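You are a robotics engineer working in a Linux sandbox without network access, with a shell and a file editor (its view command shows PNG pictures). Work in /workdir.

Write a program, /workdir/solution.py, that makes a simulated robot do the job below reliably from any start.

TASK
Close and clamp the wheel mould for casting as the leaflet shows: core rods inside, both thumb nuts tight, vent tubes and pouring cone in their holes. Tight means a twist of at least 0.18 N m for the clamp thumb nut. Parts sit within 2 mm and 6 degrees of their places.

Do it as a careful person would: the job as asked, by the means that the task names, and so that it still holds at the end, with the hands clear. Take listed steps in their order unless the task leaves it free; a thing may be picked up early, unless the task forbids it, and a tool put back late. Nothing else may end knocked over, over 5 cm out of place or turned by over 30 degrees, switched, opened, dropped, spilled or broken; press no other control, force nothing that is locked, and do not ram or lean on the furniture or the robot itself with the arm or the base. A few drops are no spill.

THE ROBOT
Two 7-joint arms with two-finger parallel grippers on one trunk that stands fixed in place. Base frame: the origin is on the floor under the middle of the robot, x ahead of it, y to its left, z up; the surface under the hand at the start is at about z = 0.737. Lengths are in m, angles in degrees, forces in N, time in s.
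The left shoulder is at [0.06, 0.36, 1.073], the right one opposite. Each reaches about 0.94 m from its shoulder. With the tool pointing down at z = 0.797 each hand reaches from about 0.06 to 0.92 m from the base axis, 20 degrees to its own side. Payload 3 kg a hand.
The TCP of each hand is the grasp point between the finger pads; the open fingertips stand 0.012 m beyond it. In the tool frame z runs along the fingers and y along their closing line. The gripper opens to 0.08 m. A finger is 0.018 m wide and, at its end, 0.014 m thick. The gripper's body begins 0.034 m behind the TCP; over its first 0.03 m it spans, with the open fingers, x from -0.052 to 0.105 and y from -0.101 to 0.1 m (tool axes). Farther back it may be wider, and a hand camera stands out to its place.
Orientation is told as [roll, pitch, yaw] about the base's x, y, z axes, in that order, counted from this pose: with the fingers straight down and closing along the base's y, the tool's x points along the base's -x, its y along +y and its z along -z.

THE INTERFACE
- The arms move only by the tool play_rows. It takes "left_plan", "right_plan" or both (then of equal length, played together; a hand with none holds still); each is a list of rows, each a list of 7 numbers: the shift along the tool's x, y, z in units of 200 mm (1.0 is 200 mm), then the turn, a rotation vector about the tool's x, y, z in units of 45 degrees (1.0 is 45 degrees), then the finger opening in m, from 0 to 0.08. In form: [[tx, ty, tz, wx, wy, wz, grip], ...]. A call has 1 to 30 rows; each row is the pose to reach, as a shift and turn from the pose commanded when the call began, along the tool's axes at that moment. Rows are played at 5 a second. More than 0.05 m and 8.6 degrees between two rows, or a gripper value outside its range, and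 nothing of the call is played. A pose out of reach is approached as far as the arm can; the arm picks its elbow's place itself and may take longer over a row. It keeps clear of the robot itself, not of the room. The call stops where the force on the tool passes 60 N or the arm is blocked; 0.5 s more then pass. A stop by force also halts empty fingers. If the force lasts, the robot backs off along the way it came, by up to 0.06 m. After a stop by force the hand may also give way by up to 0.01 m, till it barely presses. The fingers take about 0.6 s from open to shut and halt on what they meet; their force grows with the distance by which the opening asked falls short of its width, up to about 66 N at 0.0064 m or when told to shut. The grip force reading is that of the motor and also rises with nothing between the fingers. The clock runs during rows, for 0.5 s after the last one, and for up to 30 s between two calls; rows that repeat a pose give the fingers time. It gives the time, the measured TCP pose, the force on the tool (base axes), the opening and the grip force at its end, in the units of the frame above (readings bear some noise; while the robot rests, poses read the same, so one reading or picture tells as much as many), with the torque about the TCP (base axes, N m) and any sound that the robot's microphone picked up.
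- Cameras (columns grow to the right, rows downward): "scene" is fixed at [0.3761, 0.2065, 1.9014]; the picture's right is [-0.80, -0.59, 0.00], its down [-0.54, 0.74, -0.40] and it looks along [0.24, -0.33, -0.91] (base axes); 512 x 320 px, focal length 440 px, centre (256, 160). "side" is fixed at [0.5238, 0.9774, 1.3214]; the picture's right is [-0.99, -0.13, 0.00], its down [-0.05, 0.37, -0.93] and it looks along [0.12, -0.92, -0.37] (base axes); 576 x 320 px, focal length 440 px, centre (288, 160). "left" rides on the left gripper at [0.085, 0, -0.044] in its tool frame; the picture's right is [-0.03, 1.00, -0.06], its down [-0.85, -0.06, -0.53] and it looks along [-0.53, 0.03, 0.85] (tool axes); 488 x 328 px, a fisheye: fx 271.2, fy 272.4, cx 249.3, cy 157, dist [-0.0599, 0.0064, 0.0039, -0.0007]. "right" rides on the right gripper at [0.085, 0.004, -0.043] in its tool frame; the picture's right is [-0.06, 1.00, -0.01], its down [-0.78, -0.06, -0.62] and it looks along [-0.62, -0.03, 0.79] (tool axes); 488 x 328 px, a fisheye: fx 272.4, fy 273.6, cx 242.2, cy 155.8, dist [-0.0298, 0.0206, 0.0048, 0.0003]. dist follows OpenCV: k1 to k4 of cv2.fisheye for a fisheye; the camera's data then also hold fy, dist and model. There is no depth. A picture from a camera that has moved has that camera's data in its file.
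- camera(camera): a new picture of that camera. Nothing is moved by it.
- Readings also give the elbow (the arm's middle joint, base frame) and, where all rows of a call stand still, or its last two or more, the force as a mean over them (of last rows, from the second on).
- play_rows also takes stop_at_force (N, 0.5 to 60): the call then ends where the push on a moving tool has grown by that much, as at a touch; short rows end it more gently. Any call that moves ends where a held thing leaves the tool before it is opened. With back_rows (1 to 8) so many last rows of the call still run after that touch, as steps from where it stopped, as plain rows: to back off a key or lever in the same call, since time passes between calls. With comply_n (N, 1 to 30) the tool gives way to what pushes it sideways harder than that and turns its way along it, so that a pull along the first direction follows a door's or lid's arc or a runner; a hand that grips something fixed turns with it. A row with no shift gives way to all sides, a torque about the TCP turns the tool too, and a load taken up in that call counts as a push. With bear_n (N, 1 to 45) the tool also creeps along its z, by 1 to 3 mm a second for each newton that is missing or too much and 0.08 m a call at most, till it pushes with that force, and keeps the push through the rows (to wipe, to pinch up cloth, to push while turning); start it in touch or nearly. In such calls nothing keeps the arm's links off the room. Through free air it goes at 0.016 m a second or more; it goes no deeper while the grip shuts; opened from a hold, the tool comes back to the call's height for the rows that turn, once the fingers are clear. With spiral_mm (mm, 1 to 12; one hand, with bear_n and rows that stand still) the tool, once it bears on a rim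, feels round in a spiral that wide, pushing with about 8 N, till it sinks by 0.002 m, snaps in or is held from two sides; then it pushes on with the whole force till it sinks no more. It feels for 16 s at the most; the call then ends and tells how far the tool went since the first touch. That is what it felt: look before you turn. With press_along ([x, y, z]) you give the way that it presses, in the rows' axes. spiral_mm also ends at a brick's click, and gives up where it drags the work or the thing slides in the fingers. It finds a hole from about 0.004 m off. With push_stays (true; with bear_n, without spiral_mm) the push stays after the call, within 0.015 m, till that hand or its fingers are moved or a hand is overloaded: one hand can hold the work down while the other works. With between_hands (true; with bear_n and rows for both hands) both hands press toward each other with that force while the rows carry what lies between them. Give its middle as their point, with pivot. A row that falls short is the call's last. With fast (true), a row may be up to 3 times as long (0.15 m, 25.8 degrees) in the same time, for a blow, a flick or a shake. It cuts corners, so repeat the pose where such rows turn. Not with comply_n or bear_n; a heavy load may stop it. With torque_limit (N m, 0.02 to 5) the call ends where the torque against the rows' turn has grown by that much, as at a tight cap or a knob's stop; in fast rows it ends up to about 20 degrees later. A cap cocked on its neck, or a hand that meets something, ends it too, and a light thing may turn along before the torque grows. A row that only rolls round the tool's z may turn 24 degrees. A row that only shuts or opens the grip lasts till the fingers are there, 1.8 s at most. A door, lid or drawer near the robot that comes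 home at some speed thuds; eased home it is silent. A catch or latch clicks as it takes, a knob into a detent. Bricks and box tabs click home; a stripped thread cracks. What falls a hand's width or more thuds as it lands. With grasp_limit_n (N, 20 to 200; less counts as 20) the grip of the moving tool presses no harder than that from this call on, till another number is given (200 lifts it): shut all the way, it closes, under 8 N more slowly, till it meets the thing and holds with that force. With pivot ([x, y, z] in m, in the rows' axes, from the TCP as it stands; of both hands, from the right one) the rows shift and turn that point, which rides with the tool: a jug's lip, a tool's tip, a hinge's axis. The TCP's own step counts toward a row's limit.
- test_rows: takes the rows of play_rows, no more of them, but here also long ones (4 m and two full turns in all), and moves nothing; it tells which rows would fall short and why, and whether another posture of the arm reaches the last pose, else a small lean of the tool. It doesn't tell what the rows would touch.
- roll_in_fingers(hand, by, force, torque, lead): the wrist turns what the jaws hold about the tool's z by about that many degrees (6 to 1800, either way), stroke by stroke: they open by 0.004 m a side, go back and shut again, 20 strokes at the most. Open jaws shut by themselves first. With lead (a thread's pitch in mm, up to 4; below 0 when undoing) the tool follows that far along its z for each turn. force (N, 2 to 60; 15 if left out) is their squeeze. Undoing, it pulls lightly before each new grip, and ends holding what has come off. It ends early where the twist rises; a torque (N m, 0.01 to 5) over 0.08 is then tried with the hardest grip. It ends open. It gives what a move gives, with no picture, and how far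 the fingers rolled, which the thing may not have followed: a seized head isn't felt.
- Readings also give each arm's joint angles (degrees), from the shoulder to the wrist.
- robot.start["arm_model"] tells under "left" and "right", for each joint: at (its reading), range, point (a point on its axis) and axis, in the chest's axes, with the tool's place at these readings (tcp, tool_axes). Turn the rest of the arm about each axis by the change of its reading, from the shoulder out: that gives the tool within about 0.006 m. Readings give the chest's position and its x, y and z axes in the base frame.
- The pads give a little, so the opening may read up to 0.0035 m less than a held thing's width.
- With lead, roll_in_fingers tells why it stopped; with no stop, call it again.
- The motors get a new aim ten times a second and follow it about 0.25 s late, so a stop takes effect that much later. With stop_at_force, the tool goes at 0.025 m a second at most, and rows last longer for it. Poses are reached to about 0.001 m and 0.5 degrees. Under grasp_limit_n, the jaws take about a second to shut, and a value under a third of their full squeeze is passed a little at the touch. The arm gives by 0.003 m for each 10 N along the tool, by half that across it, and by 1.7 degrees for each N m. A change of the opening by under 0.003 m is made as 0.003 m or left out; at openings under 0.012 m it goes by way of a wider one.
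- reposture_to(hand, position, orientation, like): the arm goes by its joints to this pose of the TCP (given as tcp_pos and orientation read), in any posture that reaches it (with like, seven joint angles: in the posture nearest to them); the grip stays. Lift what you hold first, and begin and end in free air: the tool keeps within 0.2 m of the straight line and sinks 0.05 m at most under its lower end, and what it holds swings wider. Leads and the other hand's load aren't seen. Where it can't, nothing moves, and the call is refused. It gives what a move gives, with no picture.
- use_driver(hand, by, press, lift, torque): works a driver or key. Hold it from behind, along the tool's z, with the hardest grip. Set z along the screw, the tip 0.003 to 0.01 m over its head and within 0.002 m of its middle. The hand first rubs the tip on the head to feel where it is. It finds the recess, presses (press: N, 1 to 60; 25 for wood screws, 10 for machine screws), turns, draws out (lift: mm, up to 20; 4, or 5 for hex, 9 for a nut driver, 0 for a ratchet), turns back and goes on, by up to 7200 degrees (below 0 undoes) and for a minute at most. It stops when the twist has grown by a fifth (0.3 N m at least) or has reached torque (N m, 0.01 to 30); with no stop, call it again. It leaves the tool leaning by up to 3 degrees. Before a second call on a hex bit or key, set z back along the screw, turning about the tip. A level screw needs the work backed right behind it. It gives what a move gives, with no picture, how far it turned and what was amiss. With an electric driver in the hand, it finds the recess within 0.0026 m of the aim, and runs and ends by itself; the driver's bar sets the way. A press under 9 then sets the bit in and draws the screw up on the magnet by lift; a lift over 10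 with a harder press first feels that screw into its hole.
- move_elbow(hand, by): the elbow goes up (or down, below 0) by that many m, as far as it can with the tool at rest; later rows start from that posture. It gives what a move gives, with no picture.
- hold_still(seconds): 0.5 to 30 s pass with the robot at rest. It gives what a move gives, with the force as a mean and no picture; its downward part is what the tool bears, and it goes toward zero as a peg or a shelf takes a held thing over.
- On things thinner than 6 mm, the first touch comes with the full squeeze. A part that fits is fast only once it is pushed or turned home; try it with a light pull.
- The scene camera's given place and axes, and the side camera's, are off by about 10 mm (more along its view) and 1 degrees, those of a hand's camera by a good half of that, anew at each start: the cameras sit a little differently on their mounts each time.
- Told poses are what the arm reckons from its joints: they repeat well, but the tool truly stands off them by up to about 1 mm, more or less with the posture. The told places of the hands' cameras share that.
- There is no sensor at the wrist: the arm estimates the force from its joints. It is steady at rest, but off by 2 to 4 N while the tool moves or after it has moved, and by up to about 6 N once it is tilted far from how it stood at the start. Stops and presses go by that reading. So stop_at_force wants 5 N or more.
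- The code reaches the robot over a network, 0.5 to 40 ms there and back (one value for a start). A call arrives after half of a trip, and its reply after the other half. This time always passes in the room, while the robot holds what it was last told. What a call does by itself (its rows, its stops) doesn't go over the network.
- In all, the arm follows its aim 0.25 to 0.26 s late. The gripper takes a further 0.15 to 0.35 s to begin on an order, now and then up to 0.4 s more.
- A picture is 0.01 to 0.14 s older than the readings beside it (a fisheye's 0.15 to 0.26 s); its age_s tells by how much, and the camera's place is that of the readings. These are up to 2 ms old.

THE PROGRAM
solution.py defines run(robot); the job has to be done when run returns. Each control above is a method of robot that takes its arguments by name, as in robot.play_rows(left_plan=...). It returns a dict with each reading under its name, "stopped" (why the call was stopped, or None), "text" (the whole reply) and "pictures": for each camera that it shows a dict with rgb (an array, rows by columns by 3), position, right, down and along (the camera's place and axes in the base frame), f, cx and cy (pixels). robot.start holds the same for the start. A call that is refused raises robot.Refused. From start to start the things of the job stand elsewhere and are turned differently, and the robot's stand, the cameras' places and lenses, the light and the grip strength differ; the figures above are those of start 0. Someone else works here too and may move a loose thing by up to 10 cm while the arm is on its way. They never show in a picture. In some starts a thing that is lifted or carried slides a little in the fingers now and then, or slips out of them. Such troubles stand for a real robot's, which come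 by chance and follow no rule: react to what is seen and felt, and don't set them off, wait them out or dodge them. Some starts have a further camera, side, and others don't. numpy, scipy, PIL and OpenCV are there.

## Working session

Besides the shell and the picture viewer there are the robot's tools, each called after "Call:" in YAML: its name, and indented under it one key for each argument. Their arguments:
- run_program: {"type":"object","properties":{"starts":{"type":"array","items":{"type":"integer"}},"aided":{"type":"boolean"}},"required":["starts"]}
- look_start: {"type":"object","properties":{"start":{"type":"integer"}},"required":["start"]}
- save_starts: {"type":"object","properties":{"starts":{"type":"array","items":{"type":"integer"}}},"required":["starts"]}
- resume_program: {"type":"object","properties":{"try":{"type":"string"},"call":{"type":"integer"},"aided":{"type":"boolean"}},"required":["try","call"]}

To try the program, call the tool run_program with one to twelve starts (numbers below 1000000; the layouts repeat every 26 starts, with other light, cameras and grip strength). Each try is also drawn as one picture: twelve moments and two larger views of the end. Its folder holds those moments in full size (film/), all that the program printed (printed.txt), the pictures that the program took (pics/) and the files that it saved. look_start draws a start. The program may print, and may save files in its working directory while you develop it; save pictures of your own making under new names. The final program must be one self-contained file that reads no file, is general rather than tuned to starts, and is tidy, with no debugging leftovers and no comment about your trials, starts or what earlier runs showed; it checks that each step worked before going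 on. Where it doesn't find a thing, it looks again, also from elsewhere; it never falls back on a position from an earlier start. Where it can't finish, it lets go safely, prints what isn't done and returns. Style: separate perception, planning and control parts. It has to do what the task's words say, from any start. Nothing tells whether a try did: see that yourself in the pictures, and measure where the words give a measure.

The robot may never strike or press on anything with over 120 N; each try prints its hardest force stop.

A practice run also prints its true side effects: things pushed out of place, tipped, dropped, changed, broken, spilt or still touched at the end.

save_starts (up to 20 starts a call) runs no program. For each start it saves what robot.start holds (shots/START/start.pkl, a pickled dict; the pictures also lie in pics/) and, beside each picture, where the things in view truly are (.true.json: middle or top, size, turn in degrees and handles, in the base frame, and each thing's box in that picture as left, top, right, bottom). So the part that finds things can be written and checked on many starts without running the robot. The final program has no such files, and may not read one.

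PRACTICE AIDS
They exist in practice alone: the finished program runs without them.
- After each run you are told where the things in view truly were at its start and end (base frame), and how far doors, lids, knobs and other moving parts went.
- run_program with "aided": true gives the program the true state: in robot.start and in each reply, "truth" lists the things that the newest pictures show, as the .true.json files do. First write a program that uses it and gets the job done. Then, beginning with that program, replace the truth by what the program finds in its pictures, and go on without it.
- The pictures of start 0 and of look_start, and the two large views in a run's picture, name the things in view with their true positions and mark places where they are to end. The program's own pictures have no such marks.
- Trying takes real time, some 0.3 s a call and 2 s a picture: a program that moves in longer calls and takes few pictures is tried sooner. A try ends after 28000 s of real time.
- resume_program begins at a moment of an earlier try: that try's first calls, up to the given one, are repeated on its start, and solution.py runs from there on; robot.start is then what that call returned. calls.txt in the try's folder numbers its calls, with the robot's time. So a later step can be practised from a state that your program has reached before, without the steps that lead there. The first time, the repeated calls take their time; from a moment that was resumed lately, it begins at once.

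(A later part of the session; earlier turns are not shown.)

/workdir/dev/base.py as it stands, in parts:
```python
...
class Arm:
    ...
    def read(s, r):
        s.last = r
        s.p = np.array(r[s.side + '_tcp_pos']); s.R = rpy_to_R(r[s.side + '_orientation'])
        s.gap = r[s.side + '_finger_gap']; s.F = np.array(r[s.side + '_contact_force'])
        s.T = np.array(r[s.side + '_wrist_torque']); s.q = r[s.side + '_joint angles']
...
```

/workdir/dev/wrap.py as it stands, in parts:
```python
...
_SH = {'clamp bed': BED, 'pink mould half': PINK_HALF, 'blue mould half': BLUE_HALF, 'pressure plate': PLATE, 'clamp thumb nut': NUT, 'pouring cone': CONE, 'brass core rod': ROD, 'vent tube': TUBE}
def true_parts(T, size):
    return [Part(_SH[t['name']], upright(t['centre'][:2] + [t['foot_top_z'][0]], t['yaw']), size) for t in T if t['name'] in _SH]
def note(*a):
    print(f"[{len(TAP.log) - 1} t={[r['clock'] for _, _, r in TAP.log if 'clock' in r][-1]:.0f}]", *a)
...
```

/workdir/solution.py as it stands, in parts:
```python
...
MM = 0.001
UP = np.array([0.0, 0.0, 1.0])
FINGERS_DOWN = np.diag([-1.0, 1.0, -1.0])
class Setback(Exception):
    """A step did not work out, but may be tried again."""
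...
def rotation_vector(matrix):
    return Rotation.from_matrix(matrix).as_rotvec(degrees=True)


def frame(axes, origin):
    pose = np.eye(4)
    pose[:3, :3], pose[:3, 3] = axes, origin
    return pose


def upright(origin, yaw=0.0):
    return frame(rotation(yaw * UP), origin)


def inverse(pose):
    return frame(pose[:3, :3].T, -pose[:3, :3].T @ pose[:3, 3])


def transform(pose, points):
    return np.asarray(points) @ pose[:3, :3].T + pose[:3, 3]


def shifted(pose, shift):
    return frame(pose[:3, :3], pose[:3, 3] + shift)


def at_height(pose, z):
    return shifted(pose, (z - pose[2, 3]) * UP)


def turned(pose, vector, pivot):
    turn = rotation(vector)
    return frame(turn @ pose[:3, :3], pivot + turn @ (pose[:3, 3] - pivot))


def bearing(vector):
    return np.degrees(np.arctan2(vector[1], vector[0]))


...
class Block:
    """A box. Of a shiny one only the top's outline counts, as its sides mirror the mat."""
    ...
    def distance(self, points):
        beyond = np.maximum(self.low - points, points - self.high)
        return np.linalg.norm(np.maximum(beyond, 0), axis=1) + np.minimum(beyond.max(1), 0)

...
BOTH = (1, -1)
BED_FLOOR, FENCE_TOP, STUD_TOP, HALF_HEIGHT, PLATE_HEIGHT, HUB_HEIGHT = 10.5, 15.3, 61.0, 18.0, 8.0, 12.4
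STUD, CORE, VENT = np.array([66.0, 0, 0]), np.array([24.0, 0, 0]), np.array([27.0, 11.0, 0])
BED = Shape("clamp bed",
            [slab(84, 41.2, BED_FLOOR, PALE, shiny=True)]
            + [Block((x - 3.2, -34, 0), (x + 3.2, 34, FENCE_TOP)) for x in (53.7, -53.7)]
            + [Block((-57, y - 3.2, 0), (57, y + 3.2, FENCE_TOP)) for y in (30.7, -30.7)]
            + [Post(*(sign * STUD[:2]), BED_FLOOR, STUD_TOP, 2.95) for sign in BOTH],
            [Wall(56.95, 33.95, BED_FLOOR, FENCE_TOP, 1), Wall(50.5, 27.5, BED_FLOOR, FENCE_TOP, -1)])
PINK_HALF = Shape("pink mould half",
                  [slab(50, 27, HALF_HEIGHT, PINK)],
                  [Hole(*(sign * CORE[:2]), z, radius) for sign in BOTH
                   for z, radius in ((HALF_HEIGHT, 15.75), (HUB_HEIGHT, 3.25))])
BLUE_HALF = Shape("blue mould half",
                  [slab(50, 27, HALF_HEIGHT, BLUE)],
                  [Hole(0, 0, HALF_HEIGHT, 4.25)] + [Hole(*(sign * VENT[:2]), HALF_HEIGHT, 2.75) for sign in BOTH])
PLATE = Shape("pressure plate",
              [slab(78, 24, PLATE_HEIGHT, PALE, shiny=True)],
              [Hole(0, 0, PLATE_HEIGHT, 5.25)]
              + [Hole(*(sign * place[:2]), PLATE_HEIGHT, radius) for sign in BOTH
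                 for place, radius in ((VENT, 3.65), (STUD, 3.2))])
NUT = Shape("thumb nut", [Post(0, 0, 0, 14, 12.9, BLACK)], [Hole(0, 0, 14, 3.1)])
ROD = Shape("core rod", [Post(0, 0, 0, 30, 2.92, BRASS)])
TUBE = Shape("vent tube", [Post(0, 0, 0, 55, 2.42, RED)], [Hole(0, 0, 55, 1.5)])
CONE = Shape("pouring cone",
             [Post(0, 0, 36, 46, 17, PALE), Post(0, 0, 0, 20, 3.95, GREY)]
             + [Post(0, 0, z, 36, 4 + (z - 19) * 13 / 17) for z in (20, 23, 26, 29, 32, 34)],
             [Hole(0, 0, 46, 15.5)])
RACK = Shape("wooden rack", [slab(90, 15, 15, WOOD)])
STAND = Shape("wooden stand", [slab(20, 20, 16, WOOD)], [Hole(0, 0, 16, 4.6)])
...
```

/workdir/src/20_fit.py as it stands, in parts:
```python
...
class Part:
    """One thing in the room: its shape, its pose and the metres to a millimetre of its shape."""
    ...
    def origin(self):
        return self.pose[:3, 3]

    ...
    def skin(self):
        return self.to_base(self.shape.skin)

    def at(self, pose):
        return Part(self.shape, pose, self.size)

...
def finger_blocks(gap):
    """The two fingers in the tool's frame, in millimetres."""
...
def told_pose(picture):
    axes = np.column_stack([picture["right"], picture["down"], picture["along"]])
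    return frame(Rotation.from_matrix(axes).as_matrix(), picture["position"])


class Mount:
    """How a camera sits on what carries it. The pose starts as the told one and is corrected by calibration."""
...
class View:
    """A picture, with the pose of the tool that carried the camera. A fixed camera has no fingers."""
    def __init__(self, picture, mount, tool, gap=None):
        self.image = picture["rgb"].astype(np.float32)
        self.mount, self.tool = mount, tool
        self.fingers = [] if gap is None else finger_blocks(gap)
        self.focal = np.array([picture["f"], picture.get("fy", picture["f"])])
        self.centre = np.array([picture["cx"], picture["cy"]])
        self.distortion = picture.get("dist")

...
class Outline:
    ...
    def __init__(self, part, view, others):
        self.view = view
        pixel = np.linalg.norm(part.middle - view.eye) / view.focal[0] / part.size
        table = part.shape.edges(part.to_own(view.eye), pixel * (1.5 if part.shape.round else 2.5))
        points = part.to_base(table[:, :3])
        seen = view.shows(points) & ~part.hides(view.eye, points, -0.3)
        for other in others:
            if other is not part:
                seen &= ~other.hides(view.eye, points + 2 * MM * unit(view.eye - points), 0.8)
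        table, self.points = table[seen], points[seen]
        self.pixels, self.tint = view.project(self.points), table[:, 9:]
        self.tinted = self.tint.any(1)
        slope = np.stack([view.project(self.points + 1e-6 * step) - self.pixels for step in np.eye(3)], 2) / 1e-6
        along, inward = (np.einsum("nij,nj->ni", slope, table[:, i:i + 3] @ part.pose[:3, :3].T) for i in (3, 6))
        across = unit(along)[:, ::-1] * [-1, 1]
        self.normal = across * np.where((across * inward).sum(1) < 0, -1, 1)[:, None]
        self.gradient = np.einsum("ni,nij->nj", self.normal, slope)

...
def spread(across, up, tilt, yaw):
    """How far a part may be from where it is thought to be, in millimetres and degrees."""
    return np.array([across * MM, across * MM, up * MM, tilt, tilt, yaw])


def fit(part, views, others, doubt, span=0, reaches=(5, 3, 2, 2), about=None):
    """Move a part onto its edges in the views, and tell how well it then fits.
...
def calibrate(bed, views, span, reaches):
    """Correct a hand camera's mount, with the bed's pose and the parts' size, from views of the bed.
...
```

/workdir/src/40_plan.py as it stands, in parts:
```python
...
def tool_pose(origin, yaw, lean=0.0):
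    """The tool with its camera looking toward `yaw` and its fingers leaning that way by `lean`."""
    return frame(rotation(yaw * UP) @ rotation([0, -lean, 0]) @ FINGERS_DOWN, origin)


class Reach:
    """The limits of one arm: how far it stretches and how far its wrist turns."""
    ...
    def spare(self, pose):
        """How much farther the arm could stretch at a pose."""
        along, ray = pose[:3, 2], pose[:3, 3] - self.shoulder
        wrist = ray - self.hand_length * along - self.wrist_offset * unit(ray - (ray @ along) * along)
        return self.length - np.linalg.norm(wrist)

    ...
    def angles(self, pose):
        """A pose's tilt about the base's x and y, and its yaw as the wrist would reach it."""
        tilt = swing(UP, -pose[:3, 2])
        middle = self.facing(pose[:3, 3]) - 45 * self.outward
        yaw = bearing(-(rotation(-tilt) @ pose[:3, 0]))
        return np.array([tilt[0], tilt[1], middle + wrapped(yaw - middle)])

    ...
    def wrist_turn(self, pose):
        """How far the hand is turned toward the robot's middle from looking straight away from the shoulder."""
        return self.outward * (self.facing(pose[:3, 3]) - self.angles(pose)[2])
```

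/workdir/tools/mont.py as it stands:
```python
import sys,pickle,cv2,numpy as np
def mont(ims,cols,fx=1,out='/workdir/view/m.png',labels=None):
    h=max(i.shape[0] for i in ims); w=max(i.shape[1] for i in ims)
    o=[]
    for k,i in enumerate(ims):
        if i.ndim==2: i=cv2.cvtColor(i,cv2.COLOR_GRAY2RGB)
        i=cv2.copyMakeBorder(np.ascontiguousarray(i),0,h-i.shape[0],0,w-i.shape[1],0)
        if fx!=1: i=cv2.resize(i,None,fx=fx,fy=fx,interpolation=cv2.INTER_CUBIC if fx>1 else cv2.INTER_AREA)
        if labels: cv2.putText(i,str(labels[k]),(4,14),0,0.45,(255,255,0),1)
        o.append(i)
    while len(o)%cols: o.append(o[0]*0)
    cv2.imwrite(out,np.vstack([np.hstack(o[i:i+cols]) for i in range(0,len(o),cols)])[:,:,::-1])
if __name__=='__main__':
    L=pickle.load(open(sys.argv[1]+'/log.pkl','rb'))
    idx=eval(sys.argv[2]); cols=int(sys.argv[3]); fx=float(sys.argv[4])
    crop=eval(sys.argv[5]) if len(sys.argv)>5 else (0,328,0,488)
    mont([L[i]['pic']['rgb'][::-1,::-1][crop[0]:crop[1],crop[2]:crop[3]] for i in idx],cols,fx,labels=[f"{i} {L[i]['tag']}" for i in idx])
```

```bash
cd /workdir && cat >> src/40_plan.py <<'E'

    def allows(self, pose):
        return self.spare(pose) > 0.008 and -85 < self.wrist_turn(pose) < 160


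HAND_BODY = [Block((-30, -102, -120), (30, 102, -35)), Block((-54, -20, -120), (0, 20, -44)),
             Block((70, -20, -100), (100, 20, -44)), Block((30, -20, -110), (116, 20, -58)),
             Block((-60, -60, -260), (60, 60, -110))]

# How far down a part the fingertips may reach, in millimetres over its foot.
FINGERTIP_LEVEL = {PINK_HALF: 7.5, BLUE_HALF: 4.0, PLATE: 1.7, NUT: 3.0, ROD: 18.0, TUBE: 37.0, CONE: 33.0}
PITCHES = (0, 7, -7, 14, -14, 20, -20, 25, -25, 30, -30, 35, -35, 40, -40)

Plan = namedtuple("Plan", "cost side start goal hold")


def guises(shape, pose):
    """The poses in which a part looks just the same."""
    return [pose @ upright((0, 0, 0), yaw) for yaw in range(0, 360, 15 if shape.round else 180)]


def hold_of(part, pitch):
    """The tool's pose in a part's frame, closing along the part's y and leaning about it."""
    fingertip = (12 * np.cos(np.radians(pitch)) + 9 * abs(np.sin(np.radians(pitch)))) * MM
    return tool_pose((FINGERTIP_LEVEL[part.shape] * part.size + fingertip) * UP, 0, pitch)


def width_of(part):
    return 2 * part.shape.half_width * part.size


def opening_for(part):
    return width_of(part) + 12 * MM


def clearance(tool, opening, obstacles):
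    """The least room between the hand and the obstacles' points on a straight way down to a pose."""
    obstacles = obstacles[np.linalg.norm((obstacles - tool[:3, 3])[:, :2], axis=1) < 0.2]
    local = transform(inverse(tool), np.vstack([obstacles - rise * UP for rise in (0, 0.02, 0.05)])) / MM
    return min(block.distance(local).min(initial=99) for block in HAND_BODY + finger_blocks(opening)) * MM


def lowest(tool, blocks):
    return min(transform(tool, block.skin(1000) * MM)[:, 2].min() for block in blocks)


def pose_cost(reach, tool, opening, obstacles, floor):
    """How awkward a pose is for an arm; infinite where it is out of reach or the hand has no room."""
    if not (reach.allows(tool) and reach.allows(shifted(tool, 0.1 * UP))) or lowest(tool, HAND_BODY) < floor + 3 * MM:
        return np.inf
    room = clearance(tool, opening, obstacles)
    if room < 0.5 * MM:
        return np.inf
    return (3 * MM / min(room, 12 * MM) + ((reach.wrist_turn(tool) - 15) / 100) ** 2
            + 0.01 / min(reach.spare(tool), 0.1))


def plan_move(part, goal, reaches, obstacles, floor):
    """The best arm and grip to take a part to a goal, or None."""
    best = Plan(np.inf, None, None, None, None)
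    for pitch, (side, reach) in itertools.product(PITCHES, reaches.items()):
        hold, cost, ends = hold_of(part, pitch), abs(pitch) / 5, []
        for pose in (part.pose, goal):
            if cost < best.cost:
                choices = guises(part.shape, pose)
                costs = [pose_cost(reach, guise @ hold, opening_for(part), obstacles, floor) for guise in choices]
                cost += min(costs)
                ends.append(choices[np.argmin(costs)])
        if cost < best.cost:
            best = Plan(cost, side, *ends, hold)
    return best if best.side else None
E
cat > src/50_arm.py <<'E'


# ======================================================================================================
# Control: moving an arm, and what a hand does with a part
# ======================================================================================================

class Arm:
    """One arm with its gripper and camera. Rows count from the aim, the pose that was last commanded."""

    ROW_SHIFT, ROW_TURN, ROWS_A_CALL = 0.035, 7.5, 30

    def __init__(self, robot, side, readings):
        self.robot, self.side, self.readings = robot, side, readings
        self.reach = Reach(robot.start, side)
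        self.offset = np.zeros(3)
        self.aim, self.opening = self.pose, 0.08
        self.told_mounts = [inverse(self.pose) @ told_pose(robot.start["pictures"][side])]
        self.mount = Mount(self.told_mounts[0])

    def reading(self, name):
        return np.array(self.readings[f"{self.side}_{name}"], float)

    @property
    def pose(self):
        axes = Rotation.from_euler("xyz", self.reading("orientation"), degrees=True).as_matrix() @ FINGERS_DOWN
        return frame(axes, self.reading("tcp_pos") + self.offset)

    @property
    def gap(self):
        return float(self.reading("finger_gap"))

    def call(self, control, **arguments):
        reply = getattr(self.robot, control)(**arguments)
        self.readings.update({name: value for name, value in reply.items() if name.startswith(("left_", "right_"))})
        return reply

    def play(self, poses, **options):
        """Play poses as the rows of one call. Tells whether they were played to the end."""
        steps = [inverse(self.aim) @ pose for pose in poses]
        rows = [[*(step[:3, 3] / 0.2), *(rotation_vector(step[:3, :3]) / 45), self.opening] for step in steps]
        reply = self.call("play_rows", **{f"{self.side}_plan": np.array(rows).tolist()}, **options)
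        astray = np.linalg.norm((self.pose - poses[-1])[:3, 3]) > 0.008
        done = not (reply["stopped"] or astray or "out of reach" in reply["text"])
        self.aim = poses[-1] if done and "bear_n" not in options else self.pose
        return done

    def path(self, stations, stride):
        """Poses from the aim through the stations, turning the way that the wrist can follow."""
        poses, here = [], self.aim
        for there in stations:
            first, last = self.reach.angles(here), self.reach.angles(there)
            way = there[:3, 3] - here[:3, 3]
            turn = np.linalg.norm((last - first)[:2]) + abs(last[2] - first[2])
            count = int(max(np.linalg.norm(way) / stride, turn / self.ROW_TURN)) + 1
            for share in np.linspace(0, 1, count + 1)[1:]:
                poses.append(frame(Reach.axes(first + share * (last - first)), here[:3, 3] + share * way))
            here = there
        return poses

    def move(self, *stations, stride=ROW_SHIFT, rest=0, **options):
        """Go through the stations. Tells whether the arm got there without being stopped."""
        poses = self.path(stations, stride) + [stations[-1]] * rest
        return all(self.play(poses[first:first + self.ROWS_A_CALL], **options)
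                   for first in range(0, len(poses), self.ROWS_A_CALL))

    def travel(self, goal, level):
        """Go up to a level, across, and down to a goal."""
        level = max(level, min(goal[2, 3], self.aim[2, 3]))
        stations = [at_height(pose, max(level, pose[2, 3])) for pose in (self.aim, goal)]
        if not self.move(*stations, goal, rest=1):
            raise Setback(f"the {self.side} arm was stopped on its way")

    def settle(self, goal, point, tolerance):
        """Trim the aim till the tool stands at a goal, judged at a point that rides with it.

        The motors pass over very small steps, so each trim goes by way of a little detour upward.
        """
        for _ in range(4):
            mend = goal @ inverse(self.pose)
            turn, shift = rotation_vector(mend[:3, :3]), transform(mend, point) - point
            askew = np.linalg.norm(turn) > tolerance[1]
            note('      settle', shift / MM, turn)
            if np.linalg.norm(shift[:2]) < tolerance[0] and abs(shift[2]) < MM and not askew:
                return
            aim = shifted(turned(self.aim, turn * askew, point), shift)
            detour = shifted(turned(aim, 2 * UP * askew, point), 5 * MM * UP)
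            self.move(detour, detour, shifted(aim, 2.5 * MM * UP), aim, rest=1)

    def descend(self, depth, force=7.0, stride=2 * MM):
        """Go straight down till something is touched. Tells whether it was."""
        return not self.move(shifted(self.aim, -depth * UP), stride=stride, stop_at_force=force)

    def rise(self, height, stride=0.01):
        self.move(shifted(self.aim, height * UP), stride=stride, rest=1)

    def set_opening(self, opening, **options):
        self.opening = float(np.clip(opening, 0, 0.08))
        self.play([self.aim] * 3, **options)

    def look(self):
        """A picture of the hand's camera. The tool's and the camera's readings are averaged, as both are noisy."""
        picture = self.robot.camera(camera=self.side)["pictures"][self.side]
        camera = shifted(told_pose(picture), self.offset)
        self.told_mounts.append(inverse(self.pose) @ camera)
        tool = camera @ inverse(np.mean(self.told_mounts, axis=0))
        return View(picture, self.mount, shifted(tool, (self.pose[:3, 3] - tool[:3, 3]) / 2), self.gap)
E
cat > dev/ex5.py <<'E'


def calib(arm, bed):
    inward = -arm.reach.outward
    views = []
    for dx, dy, h, yaw, lean in ((0.03, 0, .16, 0, 0), (0.04, 0, .095, 0, 0), (0, .03, .095, 90, 0), (0, -.03, .095, -40, 0), (0.06, 0, .105, 0, 25), (0, 0, .10, 0, -20)):
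        g = tool_pose(bed.origin + [dx, dy * inward, h], yaw * inward, lean)
        if not arm.reach.allows(g): note('skip', dx, dy, h, yaw, lean); continue
        arm.travel(g, bed.origin[2] + 0.11); views.append(arm.look())
        sup = calibrate(bed, views, 30, (8, 6, 4, 3, 2, 2))
    sup = calibrate(bed, views, 0, (2, 2, 2))
    note(arm.side, np.array(sup), bed.origin / MM, bed.size / MM)

def park(arm, z0):
    g = tool_pose([0.42, 0.34 * arm.reach.outward, z0 + 0.22], 0)
    if np.linalg.norm((g - arm.aim)[:3, 3]) > 0.02: arm.travel(g, z0 + 0.16)

def rel(p, bed): 
    d = inverse(bed.pose) @ p.pose
    return d[:3, 3] / bed.size, rotation_vector(d[:3, :3])

def run(robot):
    rd = dict(robot.start); arms = {s: Arm(robot, s, rd) for s in ('left', 'right')}
    T = robot.start['truth']; size = [t for t in T if t['name'] == 'teal project board'][0]['size'][0] / 0.7 * MM
    parts = true_parts(T, size); bed = [p for p in parts if p.shape is BED][0]; z0 = bed.origin[2]
    park(arms['right'], z0); calib(arms['left'], bed); park(arms['left'], z0)
    b2 = bed.at(bed.pose); calib(arms['right'], b2); park(arms['right'], z0)
    A = arms['right']; A.offset = bed.origin - b2.origin; A.aim = shifted(A.aim, A.offset); note('offset', A.offset / MM)
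    dz = bed.origin[2] - z0; z0 += dz
    for p in parts:
        if p is not bed: p.pose = shifted(p.pose, dz * UP); p.size = bed.size
    fwd = bed.pose[:3, 1] * np.sign(bed.pose[0, 1]); site = upright(bed.origin, bearing(fwd)); s = bed.size
    fix = [Part(RACK, site @ upright(np.array([110, 180, 0]) * s, 90), s), Part(STAND, site @ upright(np.array([110, -150, 0]) * s), s)]
    leaf = transform(site, np.array([[213 + h * 0.5, y, h * 0.866] for h in range(0, 300, 15) for y in range(-220, 221, 15)]) * s)
    top = BED_FLOOR + 2 * HALF_HEIGHT
    steps = [(PINK_HALF, BED, [0, 0, BED_FLOOR], FENCE_TOP)] + [(ROD, PINK_HALF, k * CORE + 3 * UP, HUB_HEIGHT) for k in BOTH] + [(BLUE_HALF, PINK_HALF, 18 * UP, 33), (PLATE, BED, top * UP, STUD_TOP)] \
        + [(NUT, BED, k * STUD + 54.5 * UP, STUD_TOP) for k in BOTH] + [(TUBE, BLUE_HALF, k * VENT + 5 * UP, 26) for k in BOTH] + [(CONE, BLUE_HALF, 5 * UP, 26)]
    placed = [bed]
    for shape, hs, seat, entry in steps:
        host = [p for p in placed if p.shape is hs][0]; seat = np.array(seat, float)
        part = [p for p in parts if p.shape is shape and p not in placed][0]
        others = [p for p in parts + fix if p is not part]
        obst = np.vstack([p.skin() for p in others] + [leaf])
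        t0 = _tm.process_time()
        plan = plan_move(part, host.pose @ upright(seat * s), {k: a.reach for k, a in arms.items()}, obst, z0)
        A = arms[plan.side]; park(arms['left' if plan.side == 'right' else 'right'], z0)
        note('=====', shape.name, plan.side, round(plan.cost, 2), A.reach.angles(plan.start @ plan.hold), A.reach.angles(plan.goal @ plan.hold), round(_tm.process_time() - t0, 1))
        part.pose = plan.start; ingoal = inverse(host.pose) @ plan.goal
        level = z0 + 0.125; A.opening = 0.08 if not shape.round else 0.05
        views = []
        for h in (0.085, 0.035):
            A.travel(shifted(part.pose @ plan.hold, h * UP), level if not views else 0); views.append(A.look())
            p0 = part.origin.copy(); sup = fit(part, views, others, spread(3, 0.3, 0.05, 3 if not shape.round else 0.01), span=8 if len(views) == 1 else 0)
            note('  fit', round(sup, 2), (part.origin - p0) / MM)
        A.set_opening(opening_for(part))
        g = part.pose @ plan.hold
        A.move(shifted(g, 0.02 * UP), stride=0.01); A.settle(shifted(g, 0.02 * UP), g[:3, 3], (0.5 * MM, 0.4))
        note('  touch', A.descend(A.pose[2, 3] - g[2, 3], stride=4 * MM))
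        views.append(A.look()); p0 = part.origin.copy(); sup = fit(part, views, others, spread(1, 0.3, 0.05, 1 if not shape.round else 0.01), reaches=(2, 2)); note('  fit', round(sup, 2), (part.origin - p0) / MM)
        A.set_opening(0, grasp_limit_n=40); note('  gap', A.gap, width_of(part), A.reading('gripper_force'), A.reading('contact_force'))
        held = inverse(A.pose) @ part.pose
        def inhand(v, d):
            part.pose = v.tool @ held
            sup = fit(part, [v], others, np.array(d) * [MM, MM, MM, 1, 1, 1], reaches=(3, 2, 2), about=v.tool)
            h2 = inverse(v.tool) @ part.pose; note('  inhand', round(sup, 2), h2[:3, 3] / MM, (h2 - held)[:3, 3] / MM, rotation_vector(h2[:3, :3] @ held[:3, :3].T), A.gap, A.reading('contact_force'))
            return h2
        held = inhand(A.look(), [.3, 1, .1, .5, .2, .01 if shape.round else 1])
        A.rise(0.02, 0.004); A.rise(0.06, 0.02); held = inhand(A.look(), [.2, .3, .2, .3, .2, .01 if shape.round else .3])
        views = []; d_entry = (entry - seat[2]) * s
        for h in (0.06, 0.012):
            g = shifted(host.pose @ ingoal @ inverse(held), (d_entry + h) * UP)
            A.travel(g, z0 + 0.11 + held[2, 3] if not views else 0); views.append(A.look()); inhand(views[-1], [.2, .3, .2, .3, .2, .01 if shape.round else .3])
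            views[-1].load = part.at(part.pose)
            p0 = host.origin.copy(); sup = fit(host, views, others, spread(.7, 0.2, 0.02, .3), reaches=(3, 2, 2)); note('  host', round(sup, 2), (host.origin - p0) / MM)
        goal = host.pose @ ingoal; g = goal @ inverse(held)
        up = (d_entry + 0.004) * UP
        A.move(shifted(g, up), stride=0.003, rest=1); A.settle(shifted(g, up), goal[:3, 3] + up, (0.2 * MM, 0.6 if shape.round else 0.2))
        def where(tag):
            d = inverse(goal) @ A.pose @ held
            note('  ', tag, d[:3, 3] / MM, rotation_vector(d[:3, :3]), 'F', A.reading('contact_force'), 'T', A.reading('wrist_torque'), A.gap); return d[2, 3]
        A.descend(up[2] + 0.008); z = where('down'); A.look()
        if z > 2.5 * MM:
            A.play([A.aim] * 3, bear_n=10, spiral_mm=3); z = where('spiral'); A.look()
        if shape is NUT:
            for k in range(3):
                r = A.call('roll_in_fingers', hand=A.side, by=1500, force=20, torque=0.25, lead=1.0); A.aim = A.pose; where('roll'); A.look()
                if 'twist' in r['text'] or r['stopped']: break
        A.set_opening(opening_for(part)); A.rise(0.05); part.pose = goal; v = A.look()
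        sup = fit(part, [v], others, spread(.3, 5, 0.3, .01 if shape.round else .3), span=10); note('  result', round(sup, 2), *rel(part, bed))
        print([(t['name'], t['centre'], t['foot_top_z'], t['yaw'], t['tilt']) for t in TAP.truth if _SH.get(t['name']) in (shape, BED)])
        placed.append(part)
    for A in arms.values(): park(A, z0)
E
python - <<'E'
import re
s=open('/workdir/src/20_fit.py').read()
s=s.replace('''        self.fingers = [] if gap is None else finger_blocks(gap)
''','''        self.fingers = [] if gap is None else finger_blocks(gap)
        self.load = None
''')
s=s.replace('''        for other in others:
            if other is not part:''','''        for other in [*others, view.load]:
            if other not in (part, None):''')
open('/workdir/src/20_fit.py','w').write(s)
E
cat src/*.py dev/ex5.py dev/wrap.py > solution.py; python -c "import solution"
```

```text
(no output)
```

Call:
run_program:
  starts: [24]
  aided: true

```text
start 24: the program crashed; ended at 277 s after 176 calls; force stops 0; side effects: none; picture: runs/010_start24/film.png
truly, at the start (base frame, m): pink mould half middle [0.581, -0.182, 0.756], turned -61.0 degrees; blue mould half middle [0.547, 0.163, 0.754], turned 148.0 degrees; pressure plate middle [0.693, -0.03, 0.749], turned 78.0 degrees; brass core rod middle [0.68, 0.227, 0.76], turned 94.0 degrees; vent tube middle [0.685, 0.144, 0.773], turned 107.0 degrees; brass core rod middle [0.705, 0.191, 0.762], turned 153.0 degrees; vent tube middle [0.704, 0.101, 0.775], turned -67.0 degrees; pouring cone middle [0.731, -0.162, 0.768], turned -127.0 degrees; clamp thumb nut middle [0.751, 0.09, 0.752], turned 153.0 degrees; clamp thumb nut middle [0.737, -0.306, 0.752], turned 84.0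 degrees; clamp bed middle [0.594, -0.013, 0.775], turned -90.0 degrees; teal project board middle [0.639, -0.013, 0.749], turned -90.0 degrees
truly, at the end (base frame, m): pink mould half middle [0.597, -0.015, 0.766], turned -91.0 degrees; blue mould half middle [0.597, -0.015, 0.782], turned 89.0 degrees; pressure plate middle [0.595, -0.016, 0.801], turned 91.0 degrees; brass core rod middle [0.596, -0.04, 0.773], turned 74.0 degrees; vent tube middle [0.685, 0.144, 0.773], turned 107.0 degrees; brass core rod middle [0.597, 0.008, 0.773], turned 145.0 degrees; vent tube middle [0.704, 0.101, 0.775], turned -67.0 degrees; pouring cone middle [0.731, -0.162, 0.768], turned -127.0 degrees; clamp thumb nut middle [0.751, 0.09, 0.752], turned 153.0 degrees; clamp thumb nut middle [0.737, -0.306, 0.752], turned 84.0 degrees; clamp bed middle [0.597, -0.016, 0.775], turned -91.0 degrees; teal project board middle [0.639, -0.013, 0.749], turned -90.0 degrees; mould leaflet middle [0.907, -0.031, 0.869], turned -91.0 degrees
   fit 0.95 [-0.07  0.05  0.07]
[156 t=253]   gap 0.0478 0.04800382517058363 32.1 [-0.8  1.2  1.4]
[157 t=253]   inhand 0.96 [ 0.22 -0.07 13.36] [-0.04  0.58 -0.08] [-0.62  0.13  0.02] 0.0478 [-0.8  1.2  1.4]
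[160 t=256]   inhand 0.88 [ 0.23  0.04 13.48] [0.01 0.11 0.12] [-0.17  0.13 -0.11] 0.0478 [-0.5  2.1 -2.5]
[162 t=258]   inhand 0.9 [ 0.21 -0.03 13.42] [-0.02 -0.07 -0.06] [-0.07 -0.07  0.08] 0.0478 [-1.8  0.5 -1.2]
[162 t=258]   host 0.0 [-0.   -0.01 -0.  ]
[164 t=260]   inhand 0.94 [ 0.22 -0.06 13.36] [-0.01 -0.11 -0.12] [ 0.   -0.12  0.12] 0.0478 [-0.3  2.3 -1.3]
[164 t=260]   host 0.01 [-0.01  0.08  0.  ]
[165 t=261]       settle [-0.71  0.09 -0.06] [ 0.49 -0.01  0.12]
[166 t=263]       settle [-0.19 -0.08  0.14] [-0.21 -0.1  -0.18]
[167 t=264]       settle [ 0.07 -0.35  0.14] [-0.11  0.1   0.13]
[168 t=266]       settle [ 0.14 -0.15 -0.36] [-0.11  0.2   0.13]
   [170] play_rows stopped in row 5 (right hand): the force on the tool changed by as much as was asked; the commanded pose now lies on the row's line, as far along as the tool got
[170 t=269]    down [-0.28 -0.47 15.06] [ 0.11  0.09 -0.22] F [-0.6  1.2  0.1] T [-0.33  0.03 -0.1 ] 0.0478
   [172] play_rows the right tool went since the first touch: [-0.0002, -0.0043, -0.0086] | stopped in row 3 (right hand): it sank and bears again, or is held from two sides; 
[172 t=274]    spiral [-4.17 -0.57  6.36] [ 0.31 -0.81  1.48] F [-0.7  3.5 -1.8] T [-0.27 -0.06 -0.07] 0.0478
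[176 t=277]   result 0.51 [ 0.99  1.03 52.8 ] [ -0.59   0.28 179.79]
[('pressure plate', [0.595, -0.016, 0.801], [0.787, 0.816], 91.0, 7), ('clamp bed', [0.597, -0.016, 0.775], [0.745, 0.806], -91.0, 0)]
Traceback (most recent call last):
  File "solution.py", line 853, in run
    _run(TAP)
    ~~~~^^^^^
  File "solution.py", line 780, in run
    A = arms[plan.side]; park(arms['left' if plan.side == 'right' else 'right'], z0)
             ^^^^^^^^^
AttributeError: 'NoneType' object has no attribute 'side'

cpu 11
Traceback (most recent call last):
  File "solution.py", line 853, in run
    _run(TAP)
    ~~~~^^^^^
  File "solution.py", line 780, in run
    A = arms[plan.side]; park(arms['left' if plan.side == 'right' else 'right'], z0)
             ^^^^^^^^^
AttributeError: 'NoneType' object has no attribute 'side'
```

```bash
cd /workdir && grep -v settle runs/010_start24/printed.txt | cut -c1-230 | head -100; grep settle runs/010_start24/printed.txt | cut -c1-80 | head -40
```

```text
[13 t=21] left [0.99 0.99 0.99 0.99 0.99 0.99] [593.73 -11.83 744.27] 1.0000796910538254
[26 t=45] right [0.99 0.99 0.99 0.99 0.99 0.99] [593.87 -12.55 743.65] 1.004237053985461
[27 t=49] offset [-0.13  0.72  0.61]
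[27 t=49] ===== pink mould half left 1.83 [  0.  -0. -61.] [  0.03   0.06 -90.26] 0.1
[29 t=53]   fit 0.96 [-0.17  0.84 -0.55]
[31 t=55]   fit 0.88 [-0.01 -0.    0.67]
[34 t=59]   touch False
[35 t=59]   fit 0.82 [-0.01  0.02  0.29]
[36 t=61]   gap 0.0521 0.05400430331690658 31.7 [-1.2 -0.7  0. ]
[37 t=61]   inhand 0.6 [-0.86 -0.31 20.31] [-0.86  0.41  0.29] [ 0.01 -0.25  0.02] 0.0521 [-1.2 -0.7  0. ]
[40 t=64]   inhand 0.8 [-1.36 -0.04 20.79] [-0.5   0.27  0.48] [-0.05 -0.13  0.1 ] 0.0521 [ 0.4 -1.1 -0.8]
[42 t=67]   inhand 0.77 [-1.63  0.04 21.05] [-0.27  0.08  0.25] [ 0.03 -0.11 -0.01] 0.0521 [-0.4  0.4 -1.4]
[42 t=67]   host 0.98 [-0.13  0.94 -0.03]
[44 t=68]   inhand 0.78 [-1.65  0.06 21.04] [-0.29  0.1   0.25] [-0.   -0.12  0.01] 0.0521 [ 1.9  0.9 -2.6]
[44 t=68]   host 0.75 [ 0.01 -0.3  -0.07]
   [49] play_rows stopped in row 6 (left hand): the force on the tool changed by as much as was asked; the commanded pose now lies on the row's line, as far along as the tool got
[49 t=76]    down [-0.16  0.12  3.53] [0.03 0.39 0.15] F [ 0.2  0.7 -0.6] T [ 0.1   0.09 -0.15] 0.0521
   [51] play_rows the left tool went since the first touch: [0.0025, 0.0, -0.0045]
[51 t=93]    spiral [ 0.21  2.83 -1.35] [ 0.03 -0.41 -0.05] F [0.2 4.7 5.7] T [-0.4   0.24 -0.15] 0.0521
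[55 t=97]   result 0.95 [-0.92  2.37 10.27] [-0.05 -0.04 -0.53]
[('pink mould half', [0.596, -0.012, 0.766], [0.755, 0.777], -91.0, 0), ('clamp bed', [0.596, -0.012, 0.775], [0.745, 0.806], -91.0, 0)]
[55 t=97] ===== core rod left 2.2 [  0.  -0. -26.] [ -0.01   0.11 -45.96] 1.0
[57 t=102]   fit 0.71 [-0.26  0.82 -0.06]
[59 t=103]   fit 0.73 [ 0.15 -0.03 -0.34]
[63 t=109]   touch False
[64 t=109]   fit 0.68 [ 0.18  0.02 -0.2 ]
[65 t=110]   gap 0.0049 0.005840465395754341 31.9 [0.1 1.6 0.4]
[66 t=110]   inhand 0.82 [-0.06  0.06 30.33] [-0.47  0.03 -0.02] [-0.03 -0.16  0.  ] 0.0049 [0.1 1.6 0.4]
[69 t=114]   inhand 0.86 [-0.29  0.13 30.28] [-0.23  0.06 -0.04] [-0.05 -0.16  0.  ] 0.0049 [ 0.1  0.1 -2. ]
[71 t=116]   inhand 0.88 [-0.47  0.12 30.16] [-0.18 -0.   -0.12] [-0.01 -0.08  0.  ] 0.0049 [-0.7  0.4 -1. ]
[71 t=116]   host 0.74 [ 0.04  0.38 -0.14]
[73 t=118]   inhand 0.8 [-0.42  0.03 30.33] [-0.13 -0.1   0.05] [-0.01 -0.11  0.  ] 0.0049 [-0.7 -0.3 -0.1]
[73 t=118]   host 0.71 [ 0.09 -0.29  0.14]
   [79] play_rows stopped in row 7 (left hand): the force on the tool changed by as much as was asked; the commanded pose now lies on the row's line, as far along as the tool got
[79 t=128]    down [ 0.47 -0.1   6.68] [-0.08 -0.11 -0.07] F [ 0.   0.2 -1.2] T [ 0.   -0.06 -0.11] 0.0049
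   [81] play_rows the left tool went since the first touch: [0.0004, -0.0029, -0.0001]
[81 t=145]    spiral [ 2.97 -1.73 -0.92] [ 0.22 -0.21  0.33] F [4.5 1.8 7.1] T [ 0.02  0.21 -0.33] 0.0049
[85 t=149]   result 0.77 [24.38  1.06 13.34] [ 0.13  0.02 44.5 ]
[('brass core rod', [0.595, -0.037, 0.773], [0.758, 0.788], 75.0, 0), ('brass core rod', [0.705, 0.191, 0.762], [0.747, 0.777], 153.0, 0), ('clamp bed', [0.596, -0.013, 0.775], [0.745, 0.806], -92.0, 0)]
[85 t=149] ===== core rod left 1.8 [  0.  -0. -27.] [ -0.02   0.09 -45.93] 0.8
[87 t=152]   fit 0.86 [-1.26  1.35 -0.02]
[89 t=154]   fit 0.91 [0.06 0.05 0.03]
[93 t=160]   touch False
[94 t=160]   fit 0.92 [-0.13  0.05  0.23]
[95 t=161]   gap 0.0049 0.005840465395754341 32.5 [0.  0.1 0.5]
[96 t=161]   inhand 0.0 [ 0.52  0.15 30.49] [-0. -0. -0.] [-0. -0.  0.] 0.0049 [0.  0.1 0.5]
[99 t=165]   inhand 0.64 [ 0.44  0.03 30.48] [-0.09 -0.12 -0.01] [ 0.05 -0.06 -0.  ] 0.0049 [ 1.2  0.6 -1.3]
[101 t=167]   inhand 0.63 [ 0.31  0.01 30.47] [-0.12 -0.02 -0.01] [ 0.01 -0.09 -0.  ] 0.0049 [ 0.1 -0.3  0.4]
[101 t=167]   host 0.69 [-0.21 -1.13 -0.02]
[103 t=169]   inhand 0.54 [ 0.32 -0.06 30.48] [-0.12 -0.08  0.  ] [ 0.02 -0.09 -0.  ] 0.0049 [-0.2  0.2 -0.3]
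[103 t=169]   host 0.75 [-0.18 -0.26  0.16]
   [109] play_rows stopped in row 6 (left hand): the force on the tool changed by as much as was asked; the commanded pose now lies on the row's line, as far along as the tool got
[109 t=178]    down [ 0.5  -0.07  7.76] [-0.41  0.2  -0.23] F [ 0.5 -0.3 -0.7] T [0.01 0.21 0.  ] 0.0049
   [111] play_rows the left tool went since the first touch: [0.0001, -0.0033, -0.0008]
[111 t=195]    spiral [ 3.41 -2.13 -1.24] [ 0.09 -0.1  -0.53] F [ 3.3 -1.4  6.7] T [ 0.16  0.09 -0.2 ] 0.0051
[115 t=199]   result 0.79 [-22.31   1.39  16.45] [ 0.17  0.09 43.96]
[('brass core rod', [0.597, -0.04, 0.773], [0.758, 0.788], 75.0, 0), ('brass core rod', [0.597, 0.008, 0.773], [0.758, 0.788], 147.0, 0), ('clamp bed', [0.598, -0.016, 0.775], [0.745, 0.806], -91.0, 0)]
[115 t=199] ===== blue mould half left 1.04 [  0.  -0. -32.] [ -0.01   0.07 -91.47] 0.0
[117 t=202]   fit 0.98 [-0.7   1.11  0.26]
[119 t=203]   fit 0.96 [ 0.09 -0.04  0.39]
[123 t=208]   touch False
[124 t=208]   fit 0.93 [-0.03 -0.02  0.22]
[125 t=211]   gap 0.0524 0.05400430331690658 32.1 [ 0.1 -0.3  1. ]
[126 t=211]   inhand 0.67 [-0.95 -0.27 15.86] [-0.67 -0.39  0.49] [ 0.54 -0.35  0.66] 0.0524 [ 0.1 -0.3  1. ]
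[129 t=214]   inhand 0.86 [-1.37 -0.14 16.31] [-0.42  0.13  0.45] [-0.09 -0.27  0.03] 0.0524 [ 0.  -0.7 -0.1]
[131 t=217]   inhand 0.97 [-1.48  0.04 16.59] [-0.1   0.18  0.28] [-0.19  0.13 -0.21] 0.0524 [ 1.2  0.4 -1.8]
[131 t=217]   host 0.8 [ 1.11 -2.55  0.07]
[133 t=218]   inhand 0.96 [-1.46  0.03 16.59] [-0.09  0.17  0.28] [-0.28  0.13 -0.19] 0.0524 [-0.1 -0.2 -0.4]
[133 t=218]   host 0.74 [ 0.21 -0.62 -0.05]
   [139] play_rows stopped in row 13 (left hand): the force on the tool changed by as much as was asked; the commanded pose now lies on the row's line, as far along as the tool got
[139 t=229]    down [ 0.41  0.03 -0.51] [-0.27 -0.3  -0.04] F [0.2 0.  0.7] T [-0.11  0.18 -0.07] 0.0535
[143 t=232]   result 0.98 [ 2.99  3.78 28.17] [-0.03 -0.05 -0.38]
[('blue mould half', [0.597, -0.015, 0.782], [0.773, 0.791], 89.0, 0), ('clamp bed', [0.598, -0.016, 0.775], [0.745, 0.806], -91.0, 0)]
[144 t=237] ===== pressure plate right 3.27 [ 0. -0. 78.] [ 0.03  0.06 89.57] 0.2
[146 t=240]   fit 0.99 [-0.01  0.91  0.31]
[148 t=242]   fit 0.97 [0.   0.25 0.33]
   [154] play_rows stopped in row 5 (right hand): the force on the tool changed by as much as was asked; the commanded pose now lies on the row's line, as far along as the tool got
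[154 t=251]   touch True
[155 t=251]   fit 0.95 [-0.07  0.05  0.07]
[156 t=253]   gap 0.0478 0.04800382517058363 32.1 [-0.8  1.2  1.4]
[157 t=253]   inhand 0.96 [ 0.22 -0.07 13.36] [-0.04  0.58 -0.08] [-0.62  0.13  0.02] 0.0478 [-0.8  1.2  1.4]
[160 t=256]   inhand 0.88 [ 0.23  0.04 13.48] [0.01 0.11 0.12] [-0.17  0.13 -0.11] 0.0478 [-0.5  2.1 -2.5]
[162 t=258]   inhand 0.9 [ 0.21 -0.03 13.42] [-0.02 -0.07 -0.06] [-0.07 -0.07  0.08] 0.0478 [-1.8  0.5 -1.2]
[162 t=258]   host 0.0 [-0.   -0.01 -0.  ]
[164 t=260]   inhand 0.94 [ 0.22 -0.06 13.36] [-0.01 -0.11 -0.12] [ 0.   -0.12  0.12] 0.0478 [-0.3  2.3 -1.3]
[164 t=260]   host 0.01 [-0.01  0.08  0.  ]
   [170] play_rows stopped in row 5 (right hand): the force on the tool changed by as much as was asked; the commanded pose now lies on the row's line, as far along as the tool got
[170 t=269]    down [-0.28 -0.47 15.06] [ 0.11  0.09 -0.22] F [-0.6  1.2  0.1] T [-0.33  0.03 -0.1 ] 0.0478
   [172] play_rows the right tool went since the first touch: [-0.0002, -0.0043, -0.0086] | stopped in row 3 (right hand): it sank and bears again, or is held from two sides; 
[172 t=274]    spiral [-4.17 -0.57  6.36] [ 0.31 -0.81  1.48] F [-0.7  3.5 -1.8] T [-0.27 -0.06 -0.07] 0.0478
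[176 t=277]   result 0.51 [ 0.99  1.03 52.8 ] [ -0.59   0.28 179.79]
[('pressure plate', [0.595, -0.016, 0.801], [0.787, 0.816], 91.0, 7), ('clamp bed', [0.597, -0.016, 0.775], [0.745, 0.806], -91.0, 0)]
Traceback (most recent call last):
  File "solution.py", line 853, in run
    _run(TAP)
    ~~~~^^^^^
  File "solution.py", line 780, in run
    A = arms[plan.side]; park(arms['left' if plan.side == 'right' else 'right'], z0)
             ^^^^^^^^^
AttributeError: 'NoneType' object has no attribute 'side'
[33 t=58]       settle [-0.02 -0.37  0.29] [0.05 0.13 0.16]
[45 t=70]       settle [-0.8  -0.45 -0.53] [-0.09 -0.07 -0.25]
[46 t=71]       settle [ 0.42 -0.25  0.47] [-0.09 -0.07  0.35]
[47 t=73]       settle [-0.2   0.23 -0.23] [ 0.12  0.23 -0.15]
[48 t=74]       settle [0.14 0.09 0.07] [ 0.01  0.13 -0.05]
[61 t=106]       settle [-2.18  1.77  1.54] [-0.33 -0.19  0.8 ]
[62 t=107]       settle [0.21 0.29 0.06] [-0.02  0.21 -0.1 ]
[74 t=120]       settle [1.18 0.85 3.32] [-0.43 -0.11  0.87]
[75 t=121]       settle [ 0.34  0.57 -0.07] [ 0.06 -0.19  0.07]
[76 t=123]       settle [-0.66 -0.73  0.22] [ 0.06 -0.19  0.07]
[77 t=124]       settle [0.44 0.37 0.43] [ 0.06 -0.19  0.07]
[91 t=157]       settle [1.58 0.49 4.59] [ 0.3  -0.27  0.2 ]
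[92 t=158]       settle [-0.48  0.05  0.48] [-0.14 -0.04  0.1 ]
[104 t=170]       settle [2.77 0.31 3.86] [ 0.14 -0.43  0.23]
[105 t=172]       settle [-0.4   0.01  0.14] [ 0.14 -0.43  0.23]
[106 t=173]       settle [-0.6   0.01 -0.26] [ 0.14 -0.43  0.23]
[107 t=175]       settle [ 0.7  -0.29  0.05] [ 0.14 -0.43  0.23]
[121 t=205]       settle [2.66 0.1  2.84] [ 0.14 -0.53 -0.27]
[122 t=207]       settle [ 0.23 -0.2   0.11] [ 0.11  0.19 -0.27]
[134 t=220]       settle [ 1.99 -0.48  3.23] [-0.   -0.37  0.04]
[135 t=221]       settle [-0.43  0.25  0.21] [ 0.1  -0.27 -0.46]
[136 t=223]       settle [ 0.57 -0.03  0.02] [-0.2   0.13  0.24]
[137 t=224]       settle [-0.14  0.2   0.32] [-0.1   0.13 -0.26]
[150 t=244]       settle [ 0.81 -1.36  1.  ] [-0.19 -0.26  0.14]
[151 t=246]       settle [-0.09  0.33 -0.01] [-0.19 -0.26  0.24]
[152 t=247]       settle [ 0.05  0.14 -0.31] [ 0.1   0.19 -0.55]
[153 t=249]       settle [0.41 0.03 0.29] [-0.19 -0.26  0.14]
[165 t=261]       settle [-0.71  0.09 -0.06] [ 0.49 -0.01  0.12]
[166 t=263]       settle [-0.19 -0.08  0.14] [-0.21 -0.1  -0.18]
[167 t=264]       settle [ 0.07 -0.35  0.14] [-0.11  0.1   0.13]
[168 t=266]       settle [ 0.14 -0.15 -0.36] [-0.11  0.2   0.13]
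```

```bash
cd /workdir && cat > tools/pics.py <<'E'
"""pics.py RUN 'calls' cols fx [crop]  -- montage of the camera calls (rotated 180)"""
import sys,glob,pickle
sys.path.insert(0,'/workdir/tools')
from mont import mont
L=pickle.load(open(glob.glob(f'/workdir/runs/{int(sys.argv[1]):03d}_*')[0]+'/log.pkl','rb'))
cams=[i for i,(n,k,r) in enumerate(L) if n=='camera']
if len(sys.argv)==2: print(cams); sys.exit()
want=eval(sys.argv[2])
idx=[i for i in cams if i in want] if isinstance(want,range) else [max(c for c in cams if c<=w) for w in want]
crop=eval(sys.argv[5]) if len(sys.argv)>5 else (0,328,0,576)
def im(i):
    c=L[i][1]['camera']; a=L[i][2]['pictures'][c]['rgb']
    return (a[::-1,::-1] if c in('left','right') else a)[crop[0]:crop[1],crop[2]:crop[3]]
mont([im(i) for i in idx],int(sys.argv[3]),float(sys.argv[4]),labels=[f"{i} {L[i][1]['camera']}" for i in idx])
E
python tools/pics.py 10; python tools/pics.py 10 '[164,171,173,176]' 2 1.3
```

```text
[3, 5, 7, 9, 11, 13, 16, 18, 20, 22, 24, 26, 29, 31, 35, 37, 40, 42, 44, 50, 52, 55, 57, 59, 64, 66, 69, 71, 73, 80, 82, 85, 87, 89, 94, 96, 99, 101, 103, 110, 112, 115, 117, 119, 124, 126, 129, 131, 133, 140, 143, 146, 148, 155, 157, 160, 162, 164, 171, 173, 176]
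```

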